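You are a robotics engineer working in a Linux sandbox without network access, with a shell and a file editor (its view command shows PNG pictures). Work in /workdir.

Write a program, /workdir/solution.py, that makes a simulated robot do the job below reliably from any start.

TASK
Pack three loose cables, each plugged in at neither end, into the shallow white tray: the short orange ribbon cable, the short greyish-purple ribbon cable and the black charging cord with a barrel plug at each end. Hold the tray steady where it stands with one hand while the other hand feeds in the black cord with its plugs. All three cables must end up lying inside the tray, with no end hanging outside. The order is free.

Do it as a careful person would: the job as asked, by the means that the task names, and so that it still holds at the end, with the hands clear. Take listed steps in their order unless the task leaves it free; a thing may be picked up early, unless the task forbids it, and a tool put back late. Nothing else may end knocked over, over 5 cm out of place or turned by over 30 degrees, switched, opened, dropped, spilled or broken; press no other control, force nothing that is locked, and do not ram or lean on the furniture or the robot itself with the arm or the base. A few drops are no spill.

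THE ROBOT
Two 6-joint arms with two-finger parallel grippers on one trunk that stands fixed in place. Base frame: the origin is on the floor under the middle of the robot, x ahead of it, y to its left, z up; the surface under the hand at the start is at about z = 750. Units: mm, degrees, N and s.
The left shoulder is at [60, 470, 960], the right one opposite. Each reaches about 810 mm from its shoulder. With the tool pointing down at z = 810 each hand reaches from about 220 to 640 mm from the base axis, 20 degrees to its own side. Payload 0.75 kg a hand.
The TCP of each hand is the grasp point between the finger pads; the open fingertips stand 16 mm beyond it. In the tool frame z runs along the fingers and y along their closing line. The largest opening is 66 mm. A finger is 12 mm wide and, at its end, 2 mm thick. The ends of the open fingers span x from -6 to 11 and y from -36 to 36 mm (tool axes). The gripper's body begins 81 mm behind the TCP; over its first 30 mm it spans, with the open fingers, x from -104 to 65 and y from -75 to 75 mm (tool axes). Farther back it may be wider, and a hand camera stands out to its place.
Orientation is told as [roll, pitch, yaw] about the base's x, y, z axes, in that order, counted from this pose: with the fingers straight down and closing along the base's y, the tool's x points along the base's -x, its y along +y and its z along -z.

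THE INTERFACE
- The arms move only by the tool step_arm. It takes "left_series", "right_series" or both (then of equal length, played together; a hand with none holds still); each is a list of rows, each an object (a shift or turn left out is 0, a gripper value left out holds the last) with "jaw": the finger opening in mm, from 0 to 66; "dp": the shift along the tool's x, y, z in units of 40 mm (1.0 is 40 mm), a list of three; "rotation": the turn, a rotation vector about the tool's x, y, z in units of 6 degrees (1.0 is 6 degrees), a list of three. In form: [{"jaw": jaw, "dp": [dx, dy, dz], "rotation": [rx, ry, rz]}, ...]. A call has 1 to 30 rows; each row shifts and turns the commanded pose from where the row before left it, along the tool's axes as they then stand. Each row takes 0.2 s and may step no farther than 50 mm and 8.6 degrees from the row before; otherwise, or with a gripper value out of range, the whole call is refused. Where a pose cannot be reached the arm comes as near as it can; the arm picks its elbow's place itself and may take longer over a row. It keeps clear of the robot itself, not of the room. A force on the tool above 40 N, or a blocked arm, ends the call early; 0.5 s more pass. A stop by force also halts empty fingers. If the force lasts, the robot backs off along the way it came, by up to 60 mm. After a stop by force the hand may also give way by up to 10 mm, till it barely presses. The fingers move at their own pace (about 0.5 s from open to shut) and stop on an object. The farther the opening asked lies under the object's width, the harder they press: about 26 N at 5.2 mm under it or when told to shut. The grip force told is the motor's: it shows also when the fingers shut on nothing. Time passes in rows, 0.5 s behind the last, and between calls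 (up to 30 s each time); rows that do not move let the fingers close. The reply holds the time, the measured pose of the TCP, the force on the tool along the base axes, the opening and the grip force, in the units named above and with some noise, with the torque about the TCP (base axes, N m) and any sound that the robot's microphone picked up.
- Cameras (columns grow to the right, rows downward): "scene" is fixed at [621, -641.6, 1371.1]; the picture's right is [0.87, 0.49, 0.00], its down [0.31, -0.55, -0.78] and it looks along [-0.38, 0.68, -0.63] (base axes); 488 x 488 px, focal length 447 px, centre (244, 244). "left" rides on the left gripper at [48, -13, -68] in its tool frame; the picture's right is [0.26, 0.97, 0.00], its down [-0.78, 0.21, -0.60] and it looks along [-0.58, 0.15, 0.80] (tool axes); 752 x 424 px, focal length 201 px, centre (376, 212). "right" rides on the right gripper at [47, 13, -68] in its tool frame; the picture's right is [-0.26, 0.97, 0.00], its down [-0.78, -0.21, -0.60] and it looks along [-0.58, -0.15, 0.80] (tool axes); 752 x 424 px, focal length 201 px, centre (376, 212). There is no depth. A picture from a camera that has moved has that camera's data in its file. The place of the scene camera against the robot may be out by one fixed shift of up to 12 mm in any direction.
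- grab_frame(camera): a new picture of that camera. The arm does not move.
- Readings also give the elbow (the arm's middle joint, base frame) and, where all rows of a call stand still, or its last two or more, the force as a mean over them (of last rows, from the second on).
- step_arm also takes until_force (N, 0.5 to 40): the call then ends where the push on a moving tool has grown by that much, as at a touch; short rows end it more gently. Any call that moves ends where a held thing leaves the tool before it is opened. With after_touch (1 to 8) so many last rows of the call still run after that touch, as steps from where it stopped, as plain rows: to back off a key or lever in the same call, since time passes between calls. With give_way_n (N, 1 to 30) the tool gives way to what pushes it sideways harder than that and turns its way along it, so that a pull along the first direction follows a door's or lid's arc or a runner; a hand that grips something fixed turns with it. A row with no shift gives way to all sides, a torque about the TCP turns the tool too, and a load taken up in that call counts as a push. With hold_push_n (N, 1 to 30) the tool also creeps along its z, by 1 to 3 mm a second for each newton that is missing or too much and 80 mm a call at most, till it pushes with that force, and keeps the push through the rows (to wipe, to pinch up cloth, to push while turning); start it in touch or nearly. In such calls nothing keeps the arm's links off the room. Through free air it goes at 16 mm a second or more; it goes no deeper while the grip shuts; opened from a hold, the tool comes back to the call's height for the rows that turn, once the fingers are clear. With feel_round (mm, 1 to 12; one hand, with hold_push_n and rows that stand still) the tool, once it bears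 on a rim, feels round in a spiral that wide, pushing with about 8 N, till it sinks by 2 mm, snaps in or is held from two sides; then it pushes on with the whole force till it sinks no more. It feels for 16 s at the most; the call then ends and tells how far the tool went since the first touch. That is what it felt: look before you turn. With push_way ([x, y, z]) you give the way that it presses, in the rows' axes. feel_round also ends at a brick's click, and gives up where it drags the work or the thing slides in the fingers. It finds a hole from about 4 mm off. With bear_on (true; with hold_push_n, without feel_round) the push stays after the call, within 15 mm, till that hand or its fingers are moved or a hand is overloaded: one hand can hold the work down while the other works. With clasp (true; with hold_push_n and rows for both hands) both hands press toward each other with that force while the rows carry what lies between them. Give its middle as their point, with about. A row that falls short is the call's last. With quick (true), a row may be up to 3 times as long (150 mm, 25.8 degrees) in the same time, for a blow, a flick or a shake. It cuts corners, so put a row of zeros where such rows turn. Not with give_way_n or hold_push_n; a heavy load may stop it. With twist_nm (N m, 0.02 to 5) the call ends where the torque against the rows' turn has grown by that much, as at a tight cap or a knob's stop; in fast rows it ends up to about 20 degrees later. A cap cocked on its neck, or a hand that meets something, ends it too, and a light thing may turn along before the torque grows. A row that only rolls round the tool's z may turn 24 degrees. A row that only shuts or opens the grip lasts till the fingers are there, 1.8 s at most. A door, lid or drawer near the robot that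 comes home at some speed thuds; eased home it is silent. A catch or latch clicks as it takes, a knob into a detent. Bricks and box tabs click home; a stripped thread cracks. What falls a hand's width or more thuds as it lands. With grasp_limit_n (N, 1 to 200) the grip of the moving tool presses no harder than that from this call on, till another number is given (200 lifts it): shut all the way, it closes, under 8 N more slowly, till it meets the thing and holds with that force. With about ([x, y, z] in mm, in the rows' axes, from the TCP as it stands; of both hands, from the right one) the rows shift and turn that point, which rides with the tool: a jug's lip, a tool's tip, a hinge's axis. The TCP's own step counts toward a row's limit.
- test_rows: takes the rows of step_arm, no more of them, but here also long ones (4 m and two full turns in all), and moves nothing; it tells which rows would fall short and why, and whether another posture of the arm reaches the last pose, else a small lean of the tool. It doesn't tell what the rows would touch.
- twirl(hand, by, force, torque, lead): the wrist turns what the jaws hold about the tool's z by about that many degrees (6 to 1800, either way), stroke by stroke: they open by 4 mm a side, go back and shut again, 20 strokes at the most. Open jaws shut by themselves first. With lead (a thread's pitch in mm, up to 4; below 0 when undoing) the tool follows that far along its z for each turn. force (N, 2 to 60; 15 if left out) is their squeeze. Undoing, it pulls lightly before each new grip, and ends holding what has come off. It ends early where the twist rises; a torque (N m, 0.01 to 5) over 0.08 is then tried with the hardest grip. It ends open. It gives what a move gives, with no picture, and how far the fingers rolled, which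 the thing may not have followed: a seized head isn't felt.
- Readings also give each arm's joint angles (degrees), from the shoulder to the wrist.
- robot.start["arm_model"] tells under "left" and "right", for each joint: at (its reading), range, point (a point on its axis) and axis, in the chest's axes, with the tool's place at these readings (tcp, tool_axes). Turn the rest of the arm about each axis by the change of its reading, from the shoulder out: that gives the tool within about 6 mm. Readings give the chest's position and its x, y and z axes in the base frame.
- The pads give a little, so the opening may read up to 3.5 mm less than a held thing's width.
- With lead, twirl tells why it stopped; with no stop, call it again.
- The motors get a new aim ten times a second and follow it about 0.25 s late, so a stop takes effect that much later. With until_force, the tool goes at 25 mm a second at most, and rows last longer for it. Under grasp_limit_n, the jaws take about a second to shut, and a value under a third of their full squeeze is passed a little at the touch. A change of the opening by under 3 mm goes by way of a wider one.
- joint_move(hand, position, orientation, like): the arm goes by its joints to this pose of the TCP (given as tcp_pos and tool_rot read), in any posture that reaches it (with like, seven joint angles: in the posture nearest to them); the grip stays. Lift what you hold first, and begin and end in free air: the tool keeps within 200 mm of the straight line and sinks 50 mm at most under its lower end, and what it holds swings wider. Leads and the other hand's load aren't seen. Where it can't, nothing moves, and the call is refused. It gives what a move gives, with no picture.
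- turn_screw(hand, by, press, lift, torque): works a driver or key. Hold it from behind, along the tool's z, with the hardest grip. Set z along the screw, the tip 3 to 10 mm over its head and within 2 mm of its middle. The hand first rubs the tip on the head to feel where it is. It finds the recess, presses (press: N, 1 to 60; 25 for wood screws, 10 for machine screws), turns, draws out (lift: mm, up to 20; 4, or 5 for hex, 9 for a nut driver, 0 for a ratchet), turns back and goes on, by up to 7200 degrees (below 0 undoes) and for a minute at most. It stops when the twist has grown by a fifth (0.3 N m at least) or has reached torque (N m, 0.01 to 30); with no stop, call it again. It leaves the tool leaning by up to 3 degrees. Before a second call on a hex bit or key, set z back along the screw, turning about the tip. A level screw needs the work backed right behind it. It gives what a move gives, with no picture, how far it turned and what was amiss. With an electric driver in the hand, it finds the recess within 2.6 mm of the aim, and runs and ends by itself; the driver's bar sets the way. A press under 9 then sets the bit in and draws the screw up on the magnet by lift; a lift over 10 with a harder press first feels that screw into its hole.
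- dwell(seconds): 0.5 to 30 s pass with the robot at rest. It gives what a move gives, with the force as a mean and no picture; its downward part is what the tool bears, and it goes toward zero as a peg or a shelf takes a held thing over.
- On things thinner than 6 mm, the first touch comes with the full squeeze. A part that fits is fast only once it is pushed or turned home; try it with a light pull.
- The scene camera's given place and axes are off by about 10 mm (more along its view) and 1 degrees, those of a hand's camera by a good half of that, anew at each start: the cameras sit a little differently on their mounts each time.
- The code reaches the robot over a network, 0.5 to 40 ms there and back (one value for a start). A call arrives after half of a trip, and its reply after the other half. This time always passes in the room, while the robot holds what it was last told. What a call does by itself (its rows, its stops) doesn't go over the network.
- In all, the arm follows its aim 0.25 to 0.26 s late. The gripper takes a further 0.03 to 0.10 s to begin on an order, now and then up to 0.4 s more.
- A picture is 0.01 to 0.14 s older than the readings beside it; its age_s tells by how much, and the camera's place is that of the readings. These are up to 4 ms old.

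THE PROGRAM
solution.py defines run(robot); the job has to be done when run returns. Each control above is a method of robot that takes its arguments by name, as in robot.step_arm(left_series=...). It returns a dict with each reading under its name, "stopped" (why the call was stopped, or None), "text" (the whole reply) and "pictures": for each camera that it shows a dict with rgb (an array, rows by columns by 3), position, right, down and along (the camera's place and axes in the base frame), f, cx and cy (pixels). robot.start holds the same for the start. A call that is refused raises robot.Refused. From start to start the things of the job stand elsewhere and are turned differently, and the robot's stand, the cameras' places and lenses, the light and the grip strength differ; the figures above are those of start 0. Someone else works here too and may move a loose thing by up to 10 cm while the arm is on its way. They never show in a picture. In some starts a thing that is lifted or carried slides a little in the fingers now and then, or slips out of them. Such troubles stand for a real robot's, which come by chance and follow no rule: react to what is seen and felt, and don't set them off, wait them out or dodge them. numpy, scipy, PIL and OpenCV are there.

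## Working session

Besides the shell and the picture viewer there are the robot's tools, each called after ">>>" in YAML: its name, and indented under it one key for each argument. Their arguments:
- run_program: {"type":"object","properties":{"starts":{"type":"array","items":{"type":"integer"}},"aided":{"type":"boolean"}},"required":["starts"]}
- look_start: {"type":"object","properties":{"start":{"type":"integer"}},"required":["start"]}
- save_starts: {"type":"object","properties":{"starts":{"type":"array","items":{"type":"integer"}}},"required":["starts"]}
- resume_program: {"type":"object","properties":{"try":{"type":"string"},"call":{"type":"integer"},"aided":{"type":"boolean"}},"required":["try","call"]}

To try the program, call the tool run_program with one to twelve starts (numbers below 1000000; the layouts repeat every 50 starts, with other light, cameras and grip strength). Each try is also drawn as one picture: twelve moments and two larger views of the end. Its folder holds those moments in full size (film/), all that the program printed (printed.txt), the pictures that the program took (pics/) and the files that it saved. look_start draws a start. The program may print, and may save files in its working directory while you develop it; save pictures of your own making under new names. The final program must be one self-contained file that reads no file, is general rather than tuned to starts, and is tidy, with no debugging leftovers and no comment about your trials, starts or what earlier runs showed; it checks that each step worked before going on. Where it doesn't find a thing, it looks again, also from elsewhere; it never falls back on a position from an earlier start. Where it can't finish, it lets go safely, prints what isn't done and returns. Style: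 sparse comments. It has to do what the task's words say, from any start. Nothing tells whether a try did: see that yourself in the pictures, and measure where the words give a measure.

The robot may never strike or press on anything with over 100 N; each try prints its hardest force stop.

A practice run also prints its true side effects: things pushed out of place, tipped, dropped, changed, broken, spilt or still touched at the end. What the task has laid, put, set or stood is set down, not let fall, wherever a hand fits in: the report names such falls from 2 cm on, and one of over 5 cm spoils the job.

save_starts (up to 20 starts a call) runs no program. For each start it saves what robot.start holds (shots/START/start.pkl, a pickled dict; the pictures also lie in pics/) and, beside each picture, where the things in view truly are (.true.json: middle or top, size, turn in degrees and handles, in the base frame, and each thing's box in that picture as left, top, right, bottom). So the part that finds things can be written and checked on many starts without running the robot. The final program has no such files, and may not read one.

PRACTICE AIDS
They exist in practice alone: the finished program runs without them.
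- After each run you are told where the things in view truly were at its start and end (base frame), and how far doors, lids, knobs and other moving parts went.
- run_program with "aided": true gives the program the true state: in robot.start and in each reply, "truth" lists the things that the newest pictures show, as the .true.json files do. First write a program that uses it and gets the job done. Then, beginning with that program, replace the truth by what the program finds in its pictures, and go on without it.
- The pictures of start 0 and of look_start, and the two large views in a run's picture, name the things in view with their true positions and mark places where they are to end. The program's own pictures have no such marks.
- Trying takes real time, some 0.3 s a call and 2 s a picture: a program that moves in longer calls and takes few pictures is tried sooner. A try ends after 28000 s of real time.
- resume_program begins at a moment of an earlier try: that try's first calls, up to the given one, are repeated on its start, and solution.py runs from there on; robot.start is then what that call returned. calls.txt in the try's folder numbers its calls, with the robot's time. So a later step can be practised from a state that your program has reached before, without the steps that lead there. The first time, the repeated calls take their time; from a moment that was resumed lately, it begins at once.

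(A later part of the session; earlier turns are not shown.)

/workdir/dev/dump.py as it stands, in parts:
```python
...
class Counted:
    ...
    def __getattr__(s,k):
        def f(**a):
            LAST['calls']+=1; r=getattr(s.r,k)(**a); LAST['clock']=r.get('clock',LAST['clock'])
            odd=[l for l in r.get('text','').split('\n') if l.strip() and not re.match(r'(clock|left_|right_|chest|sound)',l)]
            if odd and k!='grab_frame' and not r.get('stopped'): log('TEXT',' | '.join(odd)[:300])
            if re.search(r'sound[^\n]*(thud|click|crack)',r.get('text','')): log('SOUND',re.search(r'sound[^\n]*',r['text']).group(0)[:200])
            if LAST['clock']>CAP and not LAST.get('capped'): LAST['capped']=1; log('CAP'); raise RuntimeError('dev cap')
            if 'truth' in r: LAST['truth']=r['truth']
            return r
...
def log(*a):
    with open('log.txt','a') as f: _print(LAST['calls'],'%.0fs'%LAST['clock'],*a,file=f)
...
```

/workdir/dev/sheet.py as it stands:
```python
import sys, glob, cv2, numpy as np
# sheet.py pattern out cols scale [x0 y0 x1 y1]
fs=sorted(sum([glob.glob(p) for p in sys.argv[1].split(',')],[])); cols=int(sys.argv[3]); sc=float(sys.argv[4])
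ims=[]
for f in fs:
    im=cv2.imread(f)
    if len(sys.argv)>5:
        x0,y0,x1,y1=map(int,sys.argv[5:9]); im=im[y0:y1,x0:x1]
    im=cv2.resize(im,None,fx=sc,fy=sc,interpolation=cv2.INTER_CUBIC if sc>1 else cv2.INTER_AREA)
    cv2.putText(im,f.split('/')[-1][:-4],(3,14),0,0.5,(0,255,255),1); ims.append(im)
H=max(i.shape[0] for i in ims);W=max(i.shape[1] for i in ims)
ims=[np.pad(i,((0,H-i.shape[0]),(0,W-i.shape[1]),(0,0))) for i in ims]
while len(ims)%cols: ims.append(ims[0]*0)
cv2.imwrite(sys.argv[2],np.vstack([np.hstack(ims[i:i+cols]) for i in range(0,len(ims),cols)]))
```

>>> run_program:
  starts: [2,7,3,4]
  aided: true

```text
start 2: the program ran to its end; ended at 938 s after 387 calls; force stops 0; side effects: none; picture: runs/016_start2/film.png
truly, at the start (base frame, mm): rainbow jumper ribbon middle [446.0, -16.0, 756.0]; cube tray middle [363.0, 144.0, 760.0], turned 163.0 degrees; purple jumper ribbon middle [469.0, 387.0, 754.0]; barrel plug middle [581.0, -157.0, 753.0], turned -70.0 degrees; barrel plug middle [437.0, -337.0, 753.0], turned -61.0 degrees; spare power lead middle [451.0, -179.0, 753.0]; rainbow ribbon plug middle [460.0, 23.0, 751.0], turned 179.0 degrees; purple ribbon connector middle [453.0, 357.0, 754.0], turned -90.0 degrees; purple ribbon plug middle [453.0, 413.0, 754.0], turned 180.0 degrees; white ribbon connector middle [596.0, 234.0, 753.0], turned -85.0 degrees; white jumper ribbon middle [598.0, 309.0, 771.0]
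truly, at the end (base frame, mm): rainbow jumper ribbon middle [303.0, 143.0, 759.0]; cube tray middle [358.0, 147.0, 760.0], turned 162.0 degrees; purple jumper ribbon middle [346.0, 121.0, 767.0]; barrel plug middle [347.0, 103.0, 761.0], turned 177.0 degrees; barrel plug middle [345.0, 145.0, 758.0], turned -34.0 degrees; rainbow ribbon plug middle [307.0, 185.0, 756.0], turned -167.0 degrees; spare power lead middle [361.0, 125.0, 769.0]; rainbow ribbon connector middle [320.0, 133.0, 755.0], turned -80.0 degrees; white jumper ribbon middle [598.0, 309.0, 771.0]; purple ribbon plug middle [319.0, 114.0, 756.0], turned -105.0 degrees; purple ribbon connector middle [364.0, 95.0, 757.0], turned -26.0 degrees; short capacitor middle [642.0, 353.0, 768.0], turned -89.0 degrees; white ribbon connector middle [596.0, 234.0, 753.0], turned -85.0 degrees; grey jumper wire middle [664.0, 378.0, 792.0]; medium capacitor middle [652.0, 361.0, 769.0], turned -89.0 degrees; wired breadboard middle [641.0, 338.0, 756.0], turned -89.0 degrees
truly, parts that move: laptop alt key slides from 0 (shut) to 1 (open) mm: -0 at the start, -0 to -0 on the way, -0 at the end; laptop space key slides from 0 (shut) to 1 (open) mm: -0 at the start, -0 to -0 on the way, -0 at the end; laptop fn key slides from 0 (shut) to 1 (open) mm: -0 at the start, -0 to -0 on the way, -0 at the end; laptop ctrl key slides from 0 (shut) to 1 (open) mm: -0 at the start, -0 to -0 on the way, -0 at the end; laptop v key slides from 0 (shut) to 1 (open) mm: -0 at the start, -0 to -0 on the way, -0 at the end; laptop c key slides from 0 (shut) to 1 (open) mm: -0 at the start, -0 to -0 on the way, -0 at the end; laptop b key slides from 0 (shut) to 1 (open) mm: -0 at the start, -0 to -0 on the way, -0 at the end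; laptop x key slides from 0 (shut) to 1 (open) mm: -0 at the start, -0 to -0 on the way, -0 at the end
Setback: stopped in row 4 (left hand): the held thing left the tool; the commanded pose is now the measured one
All three cables lie in the tray.

start 7: the program crashed; ended at 1308 s after 521 calls; force stops 0; side effects: none; picture: runs/016_start7/film.png
truly, at the start (base frame, mm): rainbow jumper ribbon middle [380.0, -50.0, 760.0]; cube tray middle [280.0, 164.0, 760.0], turned -161.0 degrees; purple jumper ribbon middle [369.0, 337.0, 754.0]; barrel plug middle [435.0, -91.0, 753.0], turned -53.0 degrees; barrel plug middle [331.0, -173.0, 753.0], turned 114.0 degrees; rainbow ribbon connector middle [361.0, -79.0, 752.0], turned -90.0 degrees; spare power lead middle [363.0, -102.0, 753.0]; rainbow ribbon plug middle [360.0, -27.0, 752.0], turned -179.0 degrees; purple ribbon connector middle [353.0, 307.0, 754.0], turned -90.0 degrees; mini screwdriver middle [560.0, -19.0, 756.0], turned -106.0 degrees; white jumper ribbon middle [498.0, 258.0, 771.0]; near silicone mat middle [568.0, -37.0, 752.0], turned -88.0 degrees; navy ribbon plug middle [503.0, 311.0, 768.0], turned -89.0 degrees; small blue cube middle [600.0, -39.0, 772.0], turned -113.0 degrees; violet ribbon plug middle [510.0, 306.0, 768.0], turned -89.0 degrees; white ribbon connector middle [496.0, 183.0, 753.0], turned -85.0 degrees
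truly, at the end (base frame, mm): rainbow jumper ribbon middle [363.0, -323.0, 760.0]; cube tray middle [290.0, 166.0, 760.0], turned -161.0 degrees; purple jumper ribbon middle [267.0, 148.0, 758.0]; barrel plug middle [380.0, -564.0, 754.0], turned -106.0 degrees; barrel plug middle [327.0, -215.0, 753.0], turned 28.0 degrees; rainbow ribbon connector middle [386.0, -298.0, 753.0], turned 84.0 degrees; rainbow ribbon plug middle [380.0, -348.0, 754.0], turned 7.0 degrees; spare power lead middle [365.0, -373.0, 753.0]; navy ribbon plug middle [503.0, 311.0, 768.0], turned -89.0 degrees; violet ribbon plug middle [510.0, 306.0, 768.0], turned -89.0 degrees; white ribbon plug middle [521.0, 309.0, 768.0], turned -89.0 degrees; white jumper ribbon middle [498.0, 258.0, 771.0]; grey jumper wire middle [564.0, 328.0, 792.0]; short capacitor middle [542.0, 303.0, 768.0], turned -89.0 degrees; controller board middle [546.0, 342.0, 760.0], turned 91.0 degrees; medium capacitor middle [552.0, 310.0, 769.0], turned -89.0 degrees
truly, parts that move: laptop right key slides from 0 (shut) to 1 (open) mm: -0 at the start, -0 to -0 on the way, -0 at the end; number pad zero key slides from 0 (shut) to 1 (open) mm: -0 at the start, -0 to -0 on the way, -0 at the end; laptop down key slides from 0 (shut) to 1 (open) mm: -0 at the start, -0 to -0 on the way, -0 at the end; number pad send key slides from 0 (shut) to 1 (open) mm: -0 at the start, -0 to -0 on the way, -0 at the end; number pad delete key slides from 0 (shut) to 1 (open) mm: -0 at the start, -0 to -0 on the way, -0 at the end; parts scale tare button slides from 0 (shut) to 2 (open) mm: -0 at the start, -0 to -0 on the way, -0 at the end; laptop altgr key slides from 0 (shut) to 1 (open) mm: -0 at the start, -0 to -0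 on the way, -0 at the end; laptop left key slides from 0 (shut) to 1 (open) mm: -0 at the start, -0 to -0 on the way, -0 at the end
Setback: there is no way to take hold of the orange ribbon
Setback: there is no way to take hold of the orange ribbon
Setback: there is no way to take hold of the orange ribbon
Setback: there is no way to take hold of the orange ribbon
Setback: there is no way to take hold of the orange ribbon
Setback: there is no way to take hold of the orange ribbon
Setback: there is no way to take hold of the orange ribbon
Traceback (most recent call last):
  File "solution.py", line 1908, in run
    _run(robot)
    ~~~~^^^^^^^
  File "solution.py", line 1741, in run
    undone = job.work()
  File "solution.py", line 1723, in work
    self.attempt(self.pack_ribbon, ribbon)
    ~~~~~~~~~~~~^^^^^^^^^^^^^^^^^^^^^^^^^^
  File "solution.py", line 1392, in attempt
    return step(*arguments)
  File "solution.py", line 1674, in pack_ribbon
    self.locate(ribbon, ribbon.points)
    ~~~~~~~~~~~^^^^^^^^^^^^^^^^^^^^^^^
  File "solution.py", line 1410, in locate
    return self.scene.find(cable, *guesses)
           ~~~~~~~~~~~~~~~^^^^^^^^^^^^^^^^^
  File "solution.py", line 1139, in find
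    views = self.see_tray() if self.tray.outside(region).max() < 25 else self.look(region)
                                                                         ~~~~~~~~~^^^^^^^^
  File "solution.py", line 1102, in look
    return watch(rig, arm, points)
  File "solution.py", line 775, in watch
    rig.travel(arm, q[i], jaw=0, speed=36.0, wait=1)
    ~~~~~~~~~~^^^^^^^^^^^^^^^^^^^^^^^^^^^^^^^^^^^^^^
  File "solution.py", line 650, in travel
    self.play({arm: path}, speed, jaw, wait)
    ~~~~~~~~~^^^^^^^^^^^^^^^^^^^^^^^^^^^^^^^
  File "solution.py", line 524, in play
    self.send(rows)
    ~~~~~~~~~^^^^^^
  File "solution.py", line 1806, in _logged
    _send(self,rows,**o); ok=True
    ~~~~~^^^^^^^^^^^^^^^
  File "solution.py", line 486, in send
    reply = self.robot.step_arm(**{arm.hand + '_series': r[i:i + 30] for arm, r in rows.items()}, **options)
  File "solution.py", line 1822, in f
    if LAST['clock']>CAP and not LAST.get('capped'): LAST['capped']=1; log('CAP'); raise RuntimeError('dev cap')
                                                                                   ^^^^^^^^^^^^^^^^^^^^^^^^^^^^^
RuntimeError: dev cap

start 3: the program ran to its end; ended at 1063 s after 450 calls; force stops 0; side effects: none; picture: runs/016_start3/film.png
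truly, at the start (base frame, mm): rainbow jumper ribbon middle [443.0, -11.0, 757.0]; cube tray middle [412.0, 105.0, 760.0], turned -9.0 degrees; purple jumper ribbon middle [469.0, 387.0, 754.0]; barrel plug middle [479.0, -45.0, 753.0], turned 93.0 degrees; barrel plug middle [295.0, -240.0, 753.0], turned -114.0 degrees; spare power lead middle [399.0, -146.0, 753.0]; rainbow ribbon plug middle [460.0, 23.0, 751.0], turned 179.0 degrees; purple ribbon connector middle [453.0, 357.0, 754.0], turned -90.0 degrees; purple ribbon plug middle [453.0, 413.0, 754.0], turned 180.0 degrees; white ribbon connector middle [596.0, 234.0, 753.0], turned -85.0 degrees; white jumper ribbon middle [598.0, 309.0, 771.0]
truly, at the end (base frame, mm): rainbow jumper ribbon middle [413.0, 121.0, 762.0]; cube tray middle [407.0, 115.0, 760.0], turned -8.0 degrees; purple jumper ribbon middle [371.0, 123.0, 759.0]; barrel plug middle [424.0, 134.0, 758.0], turned -176.0 degrees; barrel plug middle [391.0, 139.0, 757.0], turned -12.0 degrees; rainbow ribbon plug middle [407.0, 160.0, 760.0], turned 43.0 degrees; purple ribbon plug middle [346.0, 141.0, 758.0], turned -160.0 degrees; navy ribbon plug middle [603.0, 361.0, 768.0], turned -89.0 degrees; white jumper ribbon middle [598.0, 309.0, 771.0]; spare power lead middle [425.0, 122.0, 763.0]; white ribbon plug middle [621.0, 359.0, 768.0], turned -89.0 degrees; rainbow ribbon connector middle [438.0, 114.0, 758.0], turned -59.0 degrees; purple ribbon connector middle [362.0, 91.0, 758.0], turned -77.0 degrees; white ribbon connector middle [596.0, 234.0, 753.0], turned -85.0 degrees; short capacitor middle [642.0, 353.0, 768.0], turned -89.0 degrees; wired breadboard middle [641.0, 338.0, 756.0], turned -89.0 degrees
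truly, parts that move: parts scale tare button slides from 0 (shut) to 2 (open) mm: -0 at the start, -0 to -0 on the way, -0 at the end; number pad delete key slides from 0 (shut) to 1 (open) mm: -0 at the start, -0 to -0 on the way, -0 at the end; number pad send key slides from 0 (shut) to 1 (open) mm: -0 at the start, -0 to -0 on the way, -0 at the end; laptop ctrl key slides from 0 (shut) to 1 (open) mm: -0 at the start, -0 to -0 on the way, -0 at the end; laptop space key slides from 0 (shut) to 1 (open) mm: -0 at the start, -0 to -0 on the way, -0 at the end; laptop altgr key slides from 0 (shut) to 1 (open) mm: -0 at the start, -0 to -0 on the way, -0 at the end; laptop left key slides from 0 (shut) to 1 (open) mm: -0 at the start, -0 to -0 on the way, -0 at the end; laptop b key slides from 0 (shut) to 1 (open) mm: -0 at the start, -0 to -0 on the way, -0 at the end
Setback: the orange ribbon is not in sight
All three cables lie in the tray.

start 4: the program ran to its end; ended at 576 s after 276 calls; force stops 0; side effects: none; picture: runs/016_start4/film.png
truly, at the start (base frame, mm): rainbow jumper ribbon middle [402.0, -38.0, 756.0]; cube tray middle [413.0, 47.0, 760.0], turned 178.0 degrees; purple jumper ribbon middle [419.0, 337.0, 754.0]; barrel plug middle [493.0, -236.0, 753.0], turned -96.0 degrees; barrel plug middle [258.0, -260.0, 753.0], turned -104.0 degrees; spare power lead middle [372.0, -156.0, 753.0]; rainbow ribbon plug middle [410.0, -27.0, 752.0], turned -121.0 degrees; rainbow ribbon connector middle [410.0, -79.0, 751.0], turned -90.0 degrees; purple ribbon connector middle [403.0, 307.0, 754.0], turned -90.0 degrees; white ribbon connector middle [546.0, 183.0, 753.0], turned -85.0 degrees; white jumper ribbon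 middle [548.0, 258.0, 771.0]; mini screwdriver middle [610.0, -19.0, 756.0], turned -106.0 degrees; wired breadboard middle [591.0, 288.0, 756.0], turned -89.0 degrees; short capacitor middle [592.0, 302.0, 768.0], turned -89.0 degrees; near silicone mat middle [618.0, -37.0, 752.0], turned -88.0 degrees; green craft mat middle [622.0, 264.0, 751.0], turned -89.0 degrees
truly, at the end (base frame, mm): rainbow jumper ribbon middle [459.0, 68.0, 760.0]; cube tray middle [405.0, 45.0, 760.0], turned 179.0 degrees; purple jumper ribbon middle [366.0, 51.0, 757.0]; barrel plug middle [409.0, 33.0, 757.0], turned -51.0 degrees; barrel plug middle [405.0, 6.0, 758.0], turned -153.0 degrees; navy ribbon plug middle [553.0, 311.0, 768.0], turned -89.0 degrees; white jumper ribbon middle [548.0, 258.0, 771.0]; white ribbon plug middle [571.0, 309.0, 768.0], turned -89.0 degrees; short capacitor middle [592.0, 302.0, 768.0], turned -89.0 degrees; grey jumper wire middle [614.0, 328.0, 792.0]; controller board middle [596.0, 342.0, 760.0], turned 91.0 degrees; medium capacitor middle [602.0, 310.0, 769.0], turned -89.0 degrees; laptop down key middle [582.0, 501.0, 768.0], slid to -0.0 (shut 0.0, open 1.0); laptop left key middle [574.0, 518.0, 768.0], slid to -0.0 (shut 0.0, open 1.0); laptop right key middle [590.0, 484.0, 768.0], slid to -0.0 (shut 0.0, open 1.0); laptop altgr key middle [566.0, 534.0, 768.0], slid to -0.0 (shut 0.0, open 1.0)
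truly, parts that move: laptop altgr key slides from 0 (shut) to 1 (open) mm: -0 at the start, -0 to -0 on the way, -0 at the end; laptop space key slides from 0 (shut) to 1 (open) mm: -0 at the start, -0 to -0 on the way, -0 at the end; laptop enter key slides from 0 (shut) to 1 (open) mm: -0 at the start, -0 to -0 on the way, -0 at the end; laptop ctrl key slides from 0 (shut) to 1 (open) mm: -0 at the start, -0 to -0 on the way, -0 at the end; laptop shift key slides from 0 (shut) to 1 (open) mm: -0 at the start, -0 to -0 on the way, -0 at the end; laptop caps key slides from 0 (shut) to 1 (open) mm: -0 at the start, -0 to -0 on the way, -0 at the end; laptop tab key slides from 0 (shut) to 1 (open) mm: -0 at the start, -0 to -0 on the way, -0 at the end; laptop backspace key slides from 0 (shut) to 1 (open) mm: -0 at the start, -0 to -0 on the way, -0 at the end
All three cables lie in the tray.
```

```bash
cd /workdir; for n in 2 7 3 4; do echo == $n; head -48 runs/016_start$n/log.txt | cut -c1-135; done
```

```text
== 2
1 28s TEXT right joints allow a turn about the tool's z of: [160.0, -180.0]
1 28s stow purple l cost 0.0 [488.1 370.4 750. ] [358.1 143.1] yaw 47 +0 [0. 0.] [0. 0.]
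2 32s TEXT left joints allow a turn about the tool's z of: [230.0, -110.0]
4 34s TEXT left joints allow a turn about the tool's z of: [230.0, -110.0]
5 35s TEXT left joints allow a turn about the tool's z of: [230.0, -110.0]
6 36s TEXT left joints allow a turn about the tool's z of: [230.0, -110.0]
7 38s TEXT left joints allow a turn about the tool's z of: [230.0, -110.0]
8 39s TEXT left joints allow a turn about the tool's z of: [230.0, -110.0]
9 40s TEXT left joints allow a turn about the tool's z of: [230.0, -110.0]
10 41s TEXT left joints allow a turn about the tool's z of: [230.0, -110.0]
10 41s    w 0.0 z 2.2
11 43s Setback: stopped in row 4 (left hand): the held thing left the tool; the commanded pose is now the measured one
12 44s TEXT left joints allow a turn about the tool's z of: [230.0, -110.0]
13 45s TEXT left joints allow a turn about the tool's z of: [230.0, -110.0]
14 47s TEXT left joints allow a turn about the tool's z of: [230.0, -110.0]
15 50s TEXT left joints allow a turn about the tool's z of: [210.0, -140.0]
17 57s TEXT left joints allow a turn about the tool's z of: [130.0, -210.0]
18 59s TEXT left joints allow a turn about the tool's z of: [130.0, -210.0]
20 63s TEXT left joints allow a turn about the tool's z of: [150.0, -190.0]
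22 70s TEXT left joints allow a turn about the tool's z of: [210.0, -140.0]
23 70s TEXT left joints allow a turn about the tool's z of: [210.0, -140.0]
25 74s TEXT left joints allow a turn about the tool's z of: [180.0, -160.0]
27 78s TEXT left joints allow a turn about the tool's z of: [290.0, -50.0]
29 82s TEXT left joints allow a turn about the tool's z of: [250.0, -100.0]
30 82s stow purple l cost 0.0 [466.5 381.6 750. ] [396.5 156.6] yaw -127 +0 [0. 0.] [0. 0.]
31 92s TEXT left joints allow a turn about the tool's z of: [60.0, -290.0]
33 94s TEXT left joints allow a turn about the tool's z of: [60.0, -290.0]
34 94s TEXT left joints allow a turn about the tool's z of: [60.0, -290.0]
35 95s TEXT left joints allow a turn about the tool's z of: [60.0, -290.0]
36 97s TEXT left joints allow a turn about the tool's z of: [60.0, -290.0]
37 98s TEXT left joints allow a turn about the tool's z of: [60.0, -290.0]
38 99s TEXT left joints allow a turn about the tool's z of: [60.0, -290.0]
39 100s TEXT left joints allow a turn about the tool's z of: [60.0, -290.0]
40 101s TEXT left joints allow a turn about the tool's z of: [60.0, -290.0]
41 102s TEXT left joints allow a turn about the tool's z of: [60.0, -290.0]
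41 102s    w 0.0 z 1.0
42 108s TEXT left joints allow a turn about the tool's z of: [90.0, -250.0]
43 109s TEXT left joints allow a turn about the tool's z of: [90.0, -250.0]
44 110s TEXT left joints allow a turn about the tool's z of: [90.0, -250.0]
45 111s TEXT left joints allow a turn about the tool's z of: [90.0, -250.0]
46 112s TEXT left joints allow a turn about the tool's z of: [90.0, -250.0]
47 114s TEXT left joints allow a turn about the tool's z of: [90.0, -250.0]
48 116s TEXT left joints allow a turn about the tool's z of: [90.0, -250.0]
49 118s TEXT left joints allow a turn about the tool's z of: [90.0, -250.0]
51 122s TEXT left joints allow a turn about the tool's z of: [130.0, -210.0]
53 128s TEXT left joints allow a turn about the tool's z of: [200.0, -150.0]
54 129s TEXT left joints allow a turn about the tool's z of: [200.0, -150.0]
56 133s TEXT left joints allow a turn about the tool's z of: [290.0, -50.0]
== 7
0 0s m00 NOT WHOLE orange 68
1 29s TEXT left joints allow a turn about the tool's z of: [170.0, -170.0]
2 33s TEXT right joints allow a turn about the tool's z of: [160.0, -180.0]
4 38s TEXT right joints allow a turn about the tool's z of: [20.0, -320.0]
6 41s TEXT right joints allow a turn about the tool's z of: [10.0, -330.0]
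8 49s TEXT right joints allow a turn about the tool's z of: [160.0, -180.0]
8 49s stow purple l cost 0.2 [386.9 334.8 750. ] [269.9 152.6] yaw 97 +0 [0. 0.] [7. 0.]
9 54s TEXT left joints allow a turn about the tool's z of: [300.0, -50.0]
11 56s TEXT left joints allow a turn about the tool's z of: [300.0, -50.0]
12 57s TEXT left joints allow a turn about the tool's z of: [300.0, -50.0]
13 58s TEXT left joints allow a turn about the tool's z of: [300.0, -50.0]
14 60s TEXT left joints allow a turn about the tool's z of: [300.0, -50.0]
15 61s TEXT left joints allow a turn about the tool's z of: [300.0, -50.0]
16 61s TEXT left joints allow a turn about the tool's z of: [300.0, -50.0]
17 63s TEXT left joints allow a turn about the tool's z of: [300.0, -50.0]
17 63s    w 0.0 z 3.1
18 68s TEXT left joints allow a turn about the tool's z of: [320.0, -20.0]
19 69s TEXT left joints allow a turn about the tool's z of: [320.0, -20.0]
20 70s TEXT left joints allow a turn about the tool's z of: [320.0, -20.0]
21 71s TEXT left joints allow a turn about the tool's z of: [320.0, -20.0]
22 72s TEXT left joints allow a turn about the tool's z of: [320.0, -20.0]
23 73s TEXT left joints allow a turn about the tool's z of: [320.0, -20.0]
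24 75s TEXT left joints allow a turn about the tool's z of: [320.0, -20.0]
25 76s TEXT left joints allow a turn about the tool's z of: [320.0, -20.0]
26 78s TEXT left joints allow a turn about the tool's z of: [320.0, -20.0]
28 83s TEXT left joints allow a turn about the tool's z of: [200.0, -140.0]
30 87s TEXT left joints allow a turn about the tool's z of: [200.0, -140.0]
32 91s TEXT left joints allow a turn about the tool's z of: [150.0, -190.0]
33 91s untangle orange l cost 0.5 [357.5 -56.2 750. ] [357.5 -56.2] yaw 136 +0 [-14.  14.] [-14.  14.]
34 98s TEXT left joints allow a turn about the tool's z of: [20.0, -320.0]
36 100s TEXT left joints allow a turn about the tool's z of: [20.0, -320.0]
37 102s TEXT left joints allow a turn about the tool's z of: [20.0, -320.0]
38 103s TEXT left joints allow a turn about the tool's z of: [20.0, -320.0]
39 104s TEXT left joints allow a turn about the tool's z of: [20.0, -320.0]
40 105s TEXT left joints allow a turn about the tool's z of: [20.0, -320.0]
41 106s TEXT left joints allow a turn about the tool's z of: [20.0, -320.0]
42 107s TEXT left joints allow a turn about the tool's z of: [20.0, -320.0]
43 108s TEXT left joints allow a turn about the tool's z of: [20.0, -320.0]
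43 108s    w 0.3 z 6.2
43 108s untangle black  r cost 2.0 [427.2 -95.  750. ] [ 370. -583.] yaw -65 -32 [ 14. -28.] [0. 0.]
44 113s TEXT right joints allow a turn about the tool's z of: [100.0, -250.0]
46 115s TEXT right joints allow a turn about the tool's z of: [100.0, -250.0]
47 116s TEXT right joints allow a turn about the tool's z of: [100.0, -250.0]
48 117s TEXT right joints allow a turn about the tool's z of: [100.0, -250.0]
49 119s TEXT right joints allow a turn about the tool's z of: [100.0, -250.0]
50 120s TEXT right joints allow a turn about the tool's z of: [100.0, -250.0]
51 121s TEXT right joints allow a turn about the tool's z of: [100.0, -250.0]
52 122s TEXT right joints allow a turn about the tool's z of: [100.0, -250.0]
== 3
1 2s TEXT left joints allow a turn about the tool's z of: [190.0, -150.0]
2 6s TEXT right joints allow a turn about the tool's z of: [60.0, -280.0]
5 8s TEXT left joints allow a turn about the tool's z of: [180.0, -160.0] | right joints allow a turn about the tool's z of: [80.0, -26
8 14s TEXT left joints allow a turn about the tool's z of: [70.0, -270.0] | right joints allow a turn about the tool's z of: [210.0, -1
11 20s TEXT left joints allow a turn about the tool's z of: [230.0, -110.0] | right joints allow a turn about the tool's z of: [180.0, 
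14 23s TEXT left joints allow a turn about the tool's z of: [270.0, -70.0] | right joints allow a turn about the tool's z of: [140.0, -
17 26s TEXT left joints allow a turn about the tool's z of: [260.0, -90.0] | right joints allow a turn about the tool's z of: [160.0, -
20 31s TEXT left joints allow a turn about the tool's z of: [130.0, -210.0] | right joints allow a turn about the tool's z of: [260.0, 
23 38s TEXT left joints allow a turn about the tool's z of: [160.0, -180.0] | right joints allow a turn about the tool's z of: [110.0, 
26 70s TEXT right joints allow a turn about the tool's z of: [150.0, -190.0]
26 70s stow purple l cost 0.0 [483.8 374.  750. ] [388.2 102.4] yaw 20 +0 [0. 0.] [0. 0.]
27 75s TEXT left joints allow a turn about the tool's z of: [210.0, -140.0]
29 77s TEXT left joints allow a turn about the tool's z of: [210.0, -140.0]
30 78s TEXT left joints allow a turn about the tool's z of: [210.0, -140.0]
31 79s TEXT left joints allow a turn about the tool's z of: [210.0, -140.0]
32 80s TEXT left joints allow a turn about the tool's z of: [210.0, -140.0]
33 81s TEXT left joints allow a turn about the tool's z of: [210.0, -140.0]
34 83s TEXT left joints allow a turn about the tool's z of: [210.0, -140.0]
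34 83s    w 0.5 z 3.3
35 89s TEXT left joints allow a turn about the tool's z of: [240.0, -100.0]
36 90s TEXT left joints allow a turn about the tool's z of: [240.0, -100.0]
37 91s TEXT left joints allow a turn about the tool's z of: [240.0, -100.0]
38 92s TEXT left joints allow a turn about the tool's z of: [240.0, -100.0]
39 94s TEXT left joints allow a turn about the tool's z of: [240.0, -100.0]
40 95s TEXT left joints allow a turn about the tool's z of: [240.0, -100.0]
41 96s TEXT left joints allow a turn about the tool's z of: [240.0, -100.0]
42 97s TEXT left joints allow a turn about the tool's z of: [240.0, -100.0]
43 98s TEXT left joints allow a turn about the tool's z of: [240.0, -100.0]
44 100s TEXT left joints allow a turn about the tool's z of: [240.0, -100.0]
45 102s TEXT left joints allow a turn about the tool's z of: [260.0, -80.0]
47 105s TEXT left joints allow a turn about the tool's z of: [230.0, -110.0]
49 112s TEXT left joints allow a turn about the tool's z of: [190.0, -160.0]
51 116s TEXT left joints allow a turn about the tool's z of: [120.0, -230.0]
52 116s untangle orange l cost 1.0 [434.7   3.7 750. ] [434.7   3.7] yaw 193 +0 [-14.   7.] [-14.   7.]
53 122s TEXT left joints allow a turn about the tool's z of: [70.0, -280.0]
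55 124s TEXT left joints allow a turn about the tool's z of: [70.0, -280.0]
56 125s TEXT left joints allow a turn about the tool's z of: [70.0, -280.0]
57 126s TEXT left joints allow a turn about the tool's z of: [70.0, -280.0]
58 128s TEXT left joints allow a turn about the tool's z of: [70.0, -280.0]
59 129s TEXT left joints allow a turn about the tool's z of: [70.0, -280.0]
60 130s TEXT left joints allow a turn about the tool's z of: [70.0, -280.0]
61 130s TEXT left joints allow a turn about the tool's z of: [70.0, -280.0]
62 132s TEXT left joints allow a turn about the tool's z of: [70.0, -280.0]
62 132s    w 1.6 z 3.5
62 132s untangle black  r cost 0.5 [ 299.4 -235.6  750. ] [ 270.  -541.3] yaw -113 +17 [0. 0.] [7. 0.]
63 138s TEXT right joints allow a turn about the tool's z of: [10.0, -330.0]
65 140s TEXT right joints allow a turn about the tool's z of: [10.0, -330.0]
66 142s TEXT right joints allow a turn about the tool's z of: [10.0, -330.0]
== 4
1 3s TEXT left joints allow a turn about the tool's z of: [190.0, -150.0]
2 6s TEXT right joints allow a turn about the tool's z of: [60.0, -280.0]
5 8s TEXT left joints allow a turn about the tool's z of: [180.0, -160.0] | right joints allow a turn about the tool's z of: [80.0, -26
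8 14s TEXT left joints allow a turn about the tool's z of: [70.0, -270.0] | right joints allow a turn about the tool's z of: [210.0, -1
11 20s TEXT left joints allow a turn about the tool's z of: [230.0, -120.0] | right joints allow a turn about the tool's z of: [180.0, 
14 24s TEXT left joints allow a turn about the tool's z of: [270.0, -70.0] | right joints allow a turn about the tool's z of: [140.0, -
17 26s TEXT left joints allow a turn about the tool's z of: [260.0, -90.0] | right joints allow a turn about the tool's z of: [160.0, -
20 32s TEXT left joints allow a turn about the tool's z of: [130.0, -210.0] | right joints allow a turn about the tool's z of: [260.0, 
23 38s TEXT left joints allow a turn about the tool's z of: [160.0, -180.0] | right joints allow a turn about the tool's z of: [110.0, 
26 71s TEXT right joints allow a turn about the tool's z of: [160.0, -180.0]
26 71s stow purple l cost 0.0 [429.6 320.5 750. ] [379.7  38.2] yaw 350 +0 [0. 0.] [0. 0.]
27 74s TEXT left joints allow a turn about the tool's z of: [180.0, -160.0]
29 76s TEXT left joints allow a turn about the tool's z of: [180.0, -160.0]
30 77s TEXT left joints allow a turn about the tool's z of: [180.0, -160.0]
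31 79s TEXT left joints allow a turn about the tool's z of: [180.0, -160.0]
32 80s TEXT left joints allow a turn about the tool's z of: [180.0, -160.0]
33 80s TEXT left joints allow a turn about the tool's z of: [180.0, -160.0]
34 82s TEXT left joints allow a turn about the tool's z of: [180.0, -160.0]
34 82s    w 0.7 z -0.6
35 88s TEXT left joints allow a turn about the tool's z of: [220.0, -130.0]
36 90s TEXT left joints allow a turn about the tool's z of: [220.0, -130.0]
37 91s TEXT left joints allow a turn about the tool's z of: [220.0, -130.0]
38 92s TEXT left joints allow a turn about the tool's z of: [220.0, -130.0]
39 93s TEXT left joints allow a turn about the tool's z of: [220.0, -130.0]
40 94s TEXT left joints allow a turn about the tool's z of: [220.0, -130.0]
41 96s TEXT left joints allow a turn about the tool's z of: [220.0, -130.0]
42 98s TEXT left joints allow a turn about the tool's z of: [220.0, -120.0]
44 103s TEXT left joints allow a turn about the tool's z of: [250.0, -90.0]
46 106s TEXT left joints allow a turn about the tool's z of: [310.0, -30.0]
48 110s TEXT left joints allow a turn about the tool's z of: [210.0, -130.0]
49 110s stow orange l cost 1.1 [388.9 -48.5 750. ] [437.6  51.4] yaw 317 -30 [-14.  14.] [-7. 14.]
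50 118s TEXT left joints allow a turn about the tool's z of: [190.0, -150.0]
52 120s TEXT left joints allow a turn about the tool's z of: [190.0, -150.0]
53 122s TEXT left joints allow a turn about the tool's z of: [190.0, -150.0]
54 123s TEXT left joints allow a turn about the tool's z of: [190.0, -150.0]
55 124s TEXT left joints allow a turn about the tool's z of: [190.0, -150.0]
56 125s TEXT left joints allow a turn about the tool's z of: [190.0, -150.0]
57 126s TEXT left joints allow a turn about the tool's z of: [190.0, -150.0]
58 128s TEXT left joints allow a turn about the tool's z of: [190.0, -150.0]
59 129s TEXT left joints allow a turn about the tool's z of: [190.0, -150.0]
60 130s TEXT left joints allow a turn about the tool's z of: [190.0, -150.0]
61 131s TEXT left joints allow a turn about the tool's z of: [190.0, -150.0]
61 131s    w 0.3 z 1.7
62 135s TEXT left joints allow a turn about the tool's z of: [140.0, -200.0]
63 136s TEXT left joints allow a turn about the tool's z of: [140.0, -200.0]
64 137s TEXT left joints allow a turn about the tool's z of: [140.0, -200.0]
65 138s TEXT left joints allow a turn about the tool's z of: [140.0, -200.0]
66 139s TEXT left joints allow a turn about the tool's z of: [140.0, -200.0]
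```

```bash
cd /workdir; sed -i "s/r'(clock|left_|right_|chest|sound)'/r'(clock|left_|right_|chest|sound|\\\\w+ joints allow)'/" dev/dump.py; grep -n "joints allow" dev/dump.py | cut -c1-150; cat > dev/lg.sh <<'E'
#!/bin/bash
for d in "$@"; do echo "== $d"; grep -v "joints allow a turn" $d/log.txt | sed 's/  */ /g; s/\[ /[/g; s/\. / /g; s/\.\]/]/g' | awk '/^[0-9]+ [0-9]+s w /{printf " | w%s z%s", $4,$6; next}{printf "\n%s", substr($0,1,135)}' | head -${N:-60}; echo; done
E
chmod +x dev/lg.sh; dev/lg.sh runs/016*; grep -h TEXT runs/016*/log.txt | sed 's/[a-z]* joints allow a turn[^]]*]//g' | cut -d' ' -f4- | sort | uniq -c | sort -rn | head
```

```text
71:            odd=[l for l in r.get('text','').split('\n') if l.strip() and not re.match(r'(clock|left_|right_|chest|sound|\w+ joints allow)',l)]
== runs/016_start2

1 28s stow purple l cost 0.0 [488.1 370.4 750 ] [358.1 143.1] yaw 47 +0 [0 0] [0 0] | w0.0 z2.2
11 43s Setback: stopped in row 4 (left hand): the held thing left the tool; the commanded pose is now the measured one
30 82s stow purple l cost 0.0 [466.5 381.6 750 ] [396.5 156.6] yaw -127 +0 [0 0] [0 0] | w0.0 z1.0
57 133s stow orange l cost 2.3 [432.9 -11.7 750 ] [316.1 140.6] yaw -137 +30 [-7 7] [0 7] | w0.9 z1.2
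85 190s fetch black r cost 2.5 [574.2 -162 752.1] [400 0] yaw 99 -142 [-7 -7] [-7 -7] | w0.0 z4.9
116 246s m03 NOT WHOLE black 204
126 278s fetch black r cost 3.0 [576.2 -155.2 750 ] [400 0] yaw 109 -150 [-7 -7] [-7 -7] | w5.7 z2.5
164 346s m05 NOT WHOLE black 192
174 379s fetch black l cost 2.3 [403.8 0.5 750 ] [360 649.9] yaw 299 -29 [-7 14] [0 0] | w5.2 z2.3
201 440s m07 NOT WHOLE black 388
222 494s hold [422.7 97.4 768.6] w 2.2 lean 54
222 494s wind_in black l cost 10.3 [425.4 308.2 750 ] [372.5 161.8] yaw 108 -325 [0 7] [-14 7] | w5.6 z1.8
251 566s m09 black 0..53/95 e195 tray [360.2 143.9] 162
251 566s wind_in black l cost 2.4 [384.7 385.9 750 ] [377.7 129.6] yaw 92 -221 [0 0] [0 21] | w5.5 z0.4
279 631s m10 black 17..52/93 e54 tray [360.4 143.6] 162
279 631s tuck_in black l cost 1.7 [401.8 239 763.4] [369.1 140.7] yaw 16 -170 [0 0] [14 14] | w2.5 z-0.3
304 684s m11 no stray tray [360.9 143.7] 162
316 717s m12 no stray tray [361.1 143.5] 162
316 717s m13 NOT WHOLE purple None
326 749s m14 NOT WHOLE purple None
343 787s m16 no stray tray [360.2 143 ] 162
352 813s m17 no stray tray [361.1 143.7] 162
352 813s m18 NOT WHOLE purple None
360 843s m19 NOT WHOLE purple None
377 893s m21 no stray tray [360.4 143.2] 162
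386 924s m22 no stray tray [360.9 143.6] 162
386 924s All three cables lie in the tray.
== runs/016_start3

26 70s stow purple l cost 0.0 [483.8 374 750 ] [388.2 102.4] yaw 20 +0 [0 0] [0 0] | w0.5 z3.3
52 116s untangle orange l cost 1.0 [434.7 3.7 750 ] [434.7 3.7] yaw 193 +0 [-14 7] [-14 7] | w1.6 z3.5
62 132s untangle black r cost 0.5 [299.4 -235.6 750 ] [270 -541.3] yaw -113 +17 [0 0] [7 0] | w5.2 z1.5
90 188s m01 NOT WHOLE black 320
104 229s stow orange l cost 1.7 [439.7 -0.4 750 ] [427.1 104.7] yaw 197 +0 [-14 7] [-7 0] | w1.2 z4.4
131 277s m04 NOT WHOLE orange None
139 299s m05 NOT WHOLE orange None
152 337s m06 NOT WHOLE orange None
161 362s m07 NOT WHOLE orange None
171 394s m08 NOT WHOLE orange None
181 420s m09 NOT WHOLE orange None
190 444s m10 NOT WHOLE orange None
199 468s m11 NOT WHOLE orange None
209 499s m12 NOT WHOLE orange None
209 499s Setback: the orange ribbon is not in sight
210 515s fetch black r cost 0.0 [395.7 -183.4 750 ] [300 -2.1] yaw 70 +48 [0 0] [0 0] | w5.2 z2.1
243 584s fetch black l cost 0.2 [302.3 0.3 750 ] [360 619.3] yaw 290 -20 [0 0] [0 0] | w5.3 z4.0
281 659s hold [332.4 102.9 770.2] w 2.1 lean 56
281 659s wind_in black l cost 7.1 [332 230.9 750 ] [410.8 135.5] yaw 80 -265 [0 7] [14 0] | w5.6 z1.9
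311 716s m15 black 0..66/107 e224 tray [409.1 116.8] 172
311 716s wind_in black l cost 1.8 [386.6 390 750 ] [419.8 93 ] yaw 118 -274 [0 0] [21 21] | w5.2 z1.7
341 785s m16 black 48..74/84 e43 tray [408.2 117.2] 172
341 785s tuck_in black l cost 1.6 [518.2 84.2 773.5] [432.1 108.9] yaw 105 -170 [-7 14] [0 14] | w2.0 z-0.5
367 838s m17 black 16..33/34 e8 tray [408.4 117.1] 172
367 838s tuck_in black l cost 0.1 [470.4 110.1 776.5] [453.2 112.6] yaw 70 +0 [0 0] [0 0] | w1.8 z-0.1
393 885s m18 no stray tray [408.4 116.6] 172
405 918s m19 no stray tray [408.4 116.7] 172
405 918s m20 NOT WHOLE orange None
413 951s m21 NOT WHOLE orange None
422 973s m22 NOT WHOLE orange None
440 1023s m24 no stray tray [408.4 116.7] 172
448 1043s m25 no stray tray [408 116.5] 172
448 1043s All three cables lie in the tray.
== runs/016_start4

26 71s stow purple l cost 0.0 [429.6 320.5 750 ] [379.7 38.2] yaw 350 +0 [0 0] [0 0] | w0.7 z-0.6
49 110s stow orange l cost 1.1 [388.9 -48.5 750 ] [437.6 51.4] yaw 317 -30 [-14 14] [-7 14] | w0.3 z1.7
79 169s fetch black r cost 1.4 [255.4 -254.9 750 ] [300 -67] yaw 73 -176 [14 7] [7 0] | w5.1 z2.7
107 225s fetch black l cost 1.0 [301.4 -63.3 750 ] [300 548.2] yaw 255 +15 [0 14] [0 0] | w5.0 z2.5
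144 307s hold [331.3 19.3 768.6] w 2.1 lean 54
144 307s wind_in black l cost 7.1 [321.2 140.9 750 ] [415 62.6] yaw 63 -268 [0 0] [0 7] | w5.3 z0.5
178 365s m04 black 0..61/107 e220 tray [404.9 43.7] 178
178 365s wind_in black l cost 2.9 [365.3 307.2 750 ] [414.9 19.7] yaw 81 -239 [0 0] [14 28] | w4.6 z0.2
208 431s m05 black 86..90/108 e3 tray [404.5 43.7] 178
208 431s tuck_in black l cost 2.7 [439.1 94.8 768.2] [438.1 67.2] yaw -28 +0 [7 14] [0 7] | w1.9 z1.6
235 478s m06 orange 18..28/29 e6 tray [406.2 42.4] 178
235 478s tuck_in orange l cost 0.6 [465.2 78.9 773.5] [452.2 65.4] yaw 76 +0 [-7 0] [-7 0] | w0.4 z-3.9
263 526s m07 no stray tray [405.6 42.8] 178
275 560s m08 no stray tray [405 42.8] 178
275 560s All three cables lie in the tray.
== runs/016_start7

0 0s m00 NOT WHOLE orange 68
8 49s stow purple l cost 0.2 [386.9 334.8 750 ] [269.9 152.6] yaw 97 +0 [0 0] [7 0] | w0.0 z3.1
33 91s untangle orange l cost 0.5 [357.5 -56.2 750 ] [357.5 -56.2] yaw 136 +0 [-14 14] [-14 14] | w0.3 z6.2
43 108s untangle black r cost 2.0 [427.2 -95 750 ] [370 -583] yaw -65 -32 [14 -28] [0 0] | w5.5 z2.6
80 180s m03 NOT WHOLE black 284
94 216s m04 NOT WHOLE black 244
119 292s m06 NOT WHOLE orange None
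129 322s m07 NOT WHOLE orange None
138 345s m08 NOT WHOLE orange None
148 376s m09 NOT WHOLE orange None
157 402s m10 NOT WHOLE orange None
168 436s Setback: there is no way to take hold of the orange ribbon
186 473s m12 NOT WHOLE black 240
203 516s m13 NOT WHOLE black 284
224 578s Setback: there is no way to take hold of the orange ribbon
244 615s m16 NOT WHOLE black 240
263 664s m17 NOT WHOLE black 280
284 731s Setback: there is no way to take hold of the orange ribbon
302 766s m20 NOT WHOLE black 240
318 804s m21 NOT WHOLE black 280
339 865s Setback: there is no way to take hold of the orange ribbon
357 901s m24 NOT WHOLE black 240
376 947s m25 NOT WHOLE black 376
389 991s Setback: there is no way to take hold of the orange ribbon
416 1046s Setback: there is no way to take hold of the orange ribbon
436 1086s m30 NOT WHOLE black 284
449 1116s m31 NOT WHOLE black 284
470 1176s Setback: there is no way to take hold of the orange ribbon
491 1220s m34 NOT WHOLE black 284
506 1259s m35 NOT WHOLE black 284
520 1304s CAP
   1113 
     14  | 
```

```bash
cd /workdir; python dev/sheet.py 'runs/016_start2/m0[357].png,runs/016_start2/m1[13].png,runs/016_start2/m2[02].png,runs/016_start3/m0[14].png,runs/016_start3/m2[35].png,runs/016_start7/m0[345].png,runs/016_start7/m1[12].png' v/s.png 4 1.0;  awk '$1>=34 && $1<=60' runs/016_start7/moves.txt | cut -c1-120; awk '$1>=86 && $1<=100' runs/016_start2/moves.txt | cut -c1-120
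```

```text
34 l 21 goal [343.7 -42.4 805. ] err [ 2.8 -0.6  1.7] F [-6.4  9.6  3.7] w 16.8  
36 l 6 goal [354.1 -52.8 764.2] err [-0.1  0.6  1.8] F [-10.5  18.    5.1] w 16.8  
37 l 5 goal [356.9 -55.6 753.4] err [ 1.6 -0.4  3. ] F [-10.2  18.1   7.1] w 16.8  
38 l 3 goal [356.9 -55.6 750.9] err [ 2.  -0.9  3.8] F [-10.9  18.1   7.6] w 16.8  
39 l 3 goal [356.9 -55.6 748.4] err [ 3.4 -1.5  6. ] F [-10.5  17.2   8.1] w 16.8  
40 l 3 goal [356.9 -55.6 745.9] err [ 3.9 -2.4  8.4] F [-7.1 11.8  8.3] w 16.8  
41 l 3 goal [356.9 -55.6 743.4] err [ 5.  -4.3 10.7] F [-5.   6.9 10.2] w 16.8  
42 l 1 goal [361.9 -59.8 754.1] err [ 0.7 -1.1  2.6] F [-9.6 13.8 -0.8] w 16.8  
43 l 2 goal [361.9 -59.8 754.1] err [ 1.7 -1.3  3.1] F [-0.6 -1.1  0.7] w 0.3 {'grasp_limit_n': 15} 
44 r 18 goal [ 441.7 -124.   805. ] err [-0.2  2.   2.1] F [-14.3  -8.1   4.2] w 16.8  
46 r 7 goal [ 430.5 -101.5  763.5] err [-0.6  2.3  1.3] F [-13.8  -9.6   5.8] w 16.8  
47 r 2 goal [ 430.5 -101.5  763.5] err [ 0.1  2.4 -0.2] F [5.9 4.1 3. ] w 16.8  
48 r 2 goal [ 430.5 -101.5  763.5] err [ 0.3  0.6 -0.6] F [ 6.1  3.8 -3.3] w 16.8  
49 r 5 goal [427.8 -96.1 753.7] err [ 1.  -0.6  1.5] F [-12.8  -9.6   5.9] w 16.8  
50 r 3 goal [427.8 -96.1 751.2] err [ 1.3 -0.2  2.5] F [-11.4 -10.4   6.5] w 17.0  
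51 r 3 goal [427.8 -96.1 748.8] err [ 1.6 -0.   4.7] F [-13.1  -9.9   9.1] w 16.8  
52 r 3 goal [427.8 -96.1 746.6] err [2.3 0.2 7. ] F [-6.1 -8.5 10.7] w 16.2  
53 r 1 goal [430.1 -95.9 753.6] err [-0.6  0.7  0.5] F [-3.4 -1.7 -3. ] w 17.0  
54 r 2 goal [430.1 -95.9 753.6] err [-0.5  0.2  0.5] F [5.3 3.7 0.2] w 5.5 {'grasp_limit_n': 15} 
56 r 42 goal [ 370. -583.  760.] err [-0.1  8.9 -5.5] F [-11.3   6.3   4.6] w 5.5  
57 r 3 goal [ 370.  -583.   757.5] err [ 1.7  7.1 -4.7] F [-6.3  3.7  9.5] w 5.5  
58 r 1 goal [ 371.7 -575.9  752.8] err [ 1.7  3.3 -0.2] F [-6.6 -0.8  9.5] w 5.5  
59 r 2 goal [ 371.7 -575.9  752.8] err [ 2.1  6.4 -2.3] F [-10.2   3.3   3.4] w 17.5  
60 r 5 goal [ 371.7 -576.   768.8] err [-0.7  6.2 -7.4] F [ -2.4   1.6 -10.8] w 17.5  
86 r 17 goal [ 567.8 -168.4  805. ] err [-0.2  0.6 -1.1] F [-18.5  -9.9   1.5] w 17.0  
88 r 6 goal [ 572.5 -163.7  766.7] err [-1.2  1.1 -0.8] F [-18.1 -10.3   4.4] w 17.0  
89 r 5 goal [ 573.9 -162.3  755.4] err [0.2 2.6 0.8] F [-12.7  -8.2   5.5] w 17.0  
90 r 3 goal [ 573.9 -162.3  752.9] err [2.1 3.6 2.8] F [5.8 3.7 5.7] w 17.0  
91 r 3 goal [ 573.9 -162.3  750.4] err [2.2 3.7 5.2] F [-2.6 -2.   6.9] w 16.9  
92 r 3 goal [ 573.9 -162.3  747.9] err [2.7 4.1 7.8] F [-13.3  -8.2   9.2] w 16.9  
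93 r 3 goal [ 573.9 -162.3  745.4] err [ 4.   4.9 10.4] F [-3.2 -1.2  9.8] w 16.9  
94 r 1 goal [ 577.9 -157.4  755.7] err [-0.7 -0.5  0.2] F [-12.6  -8.4  -0.9] w 17.1  
95 r 2 goal [ 577.9 -157.4  755.7] err [-0.2 -0.   2.1] F [ 0.2 -0.9 -0.7] w 0.0 {'grasp_limit_n': 15} 
97 r 43 goal [400.  -0. 760.] err [ 0.3 -0.7 -0.5] F [-11.5 -16.6   3.1] w 0.0  
98 r 3 goal [400.   -0.  757.5] err [2.1 1.3 1.7] F [-3.7 -5.7  4.2] w 0.0  
99 r 3 goal [400.  -0. 755.] err [1.8 2.3 2. ] F [-2.1 -3.   4.6] w 0.0  
100 r 3 goal [400.   -0.  752.5] err [1.5 2.4 2.2] F [-2.  -3.   4.2] w 0.0  
```

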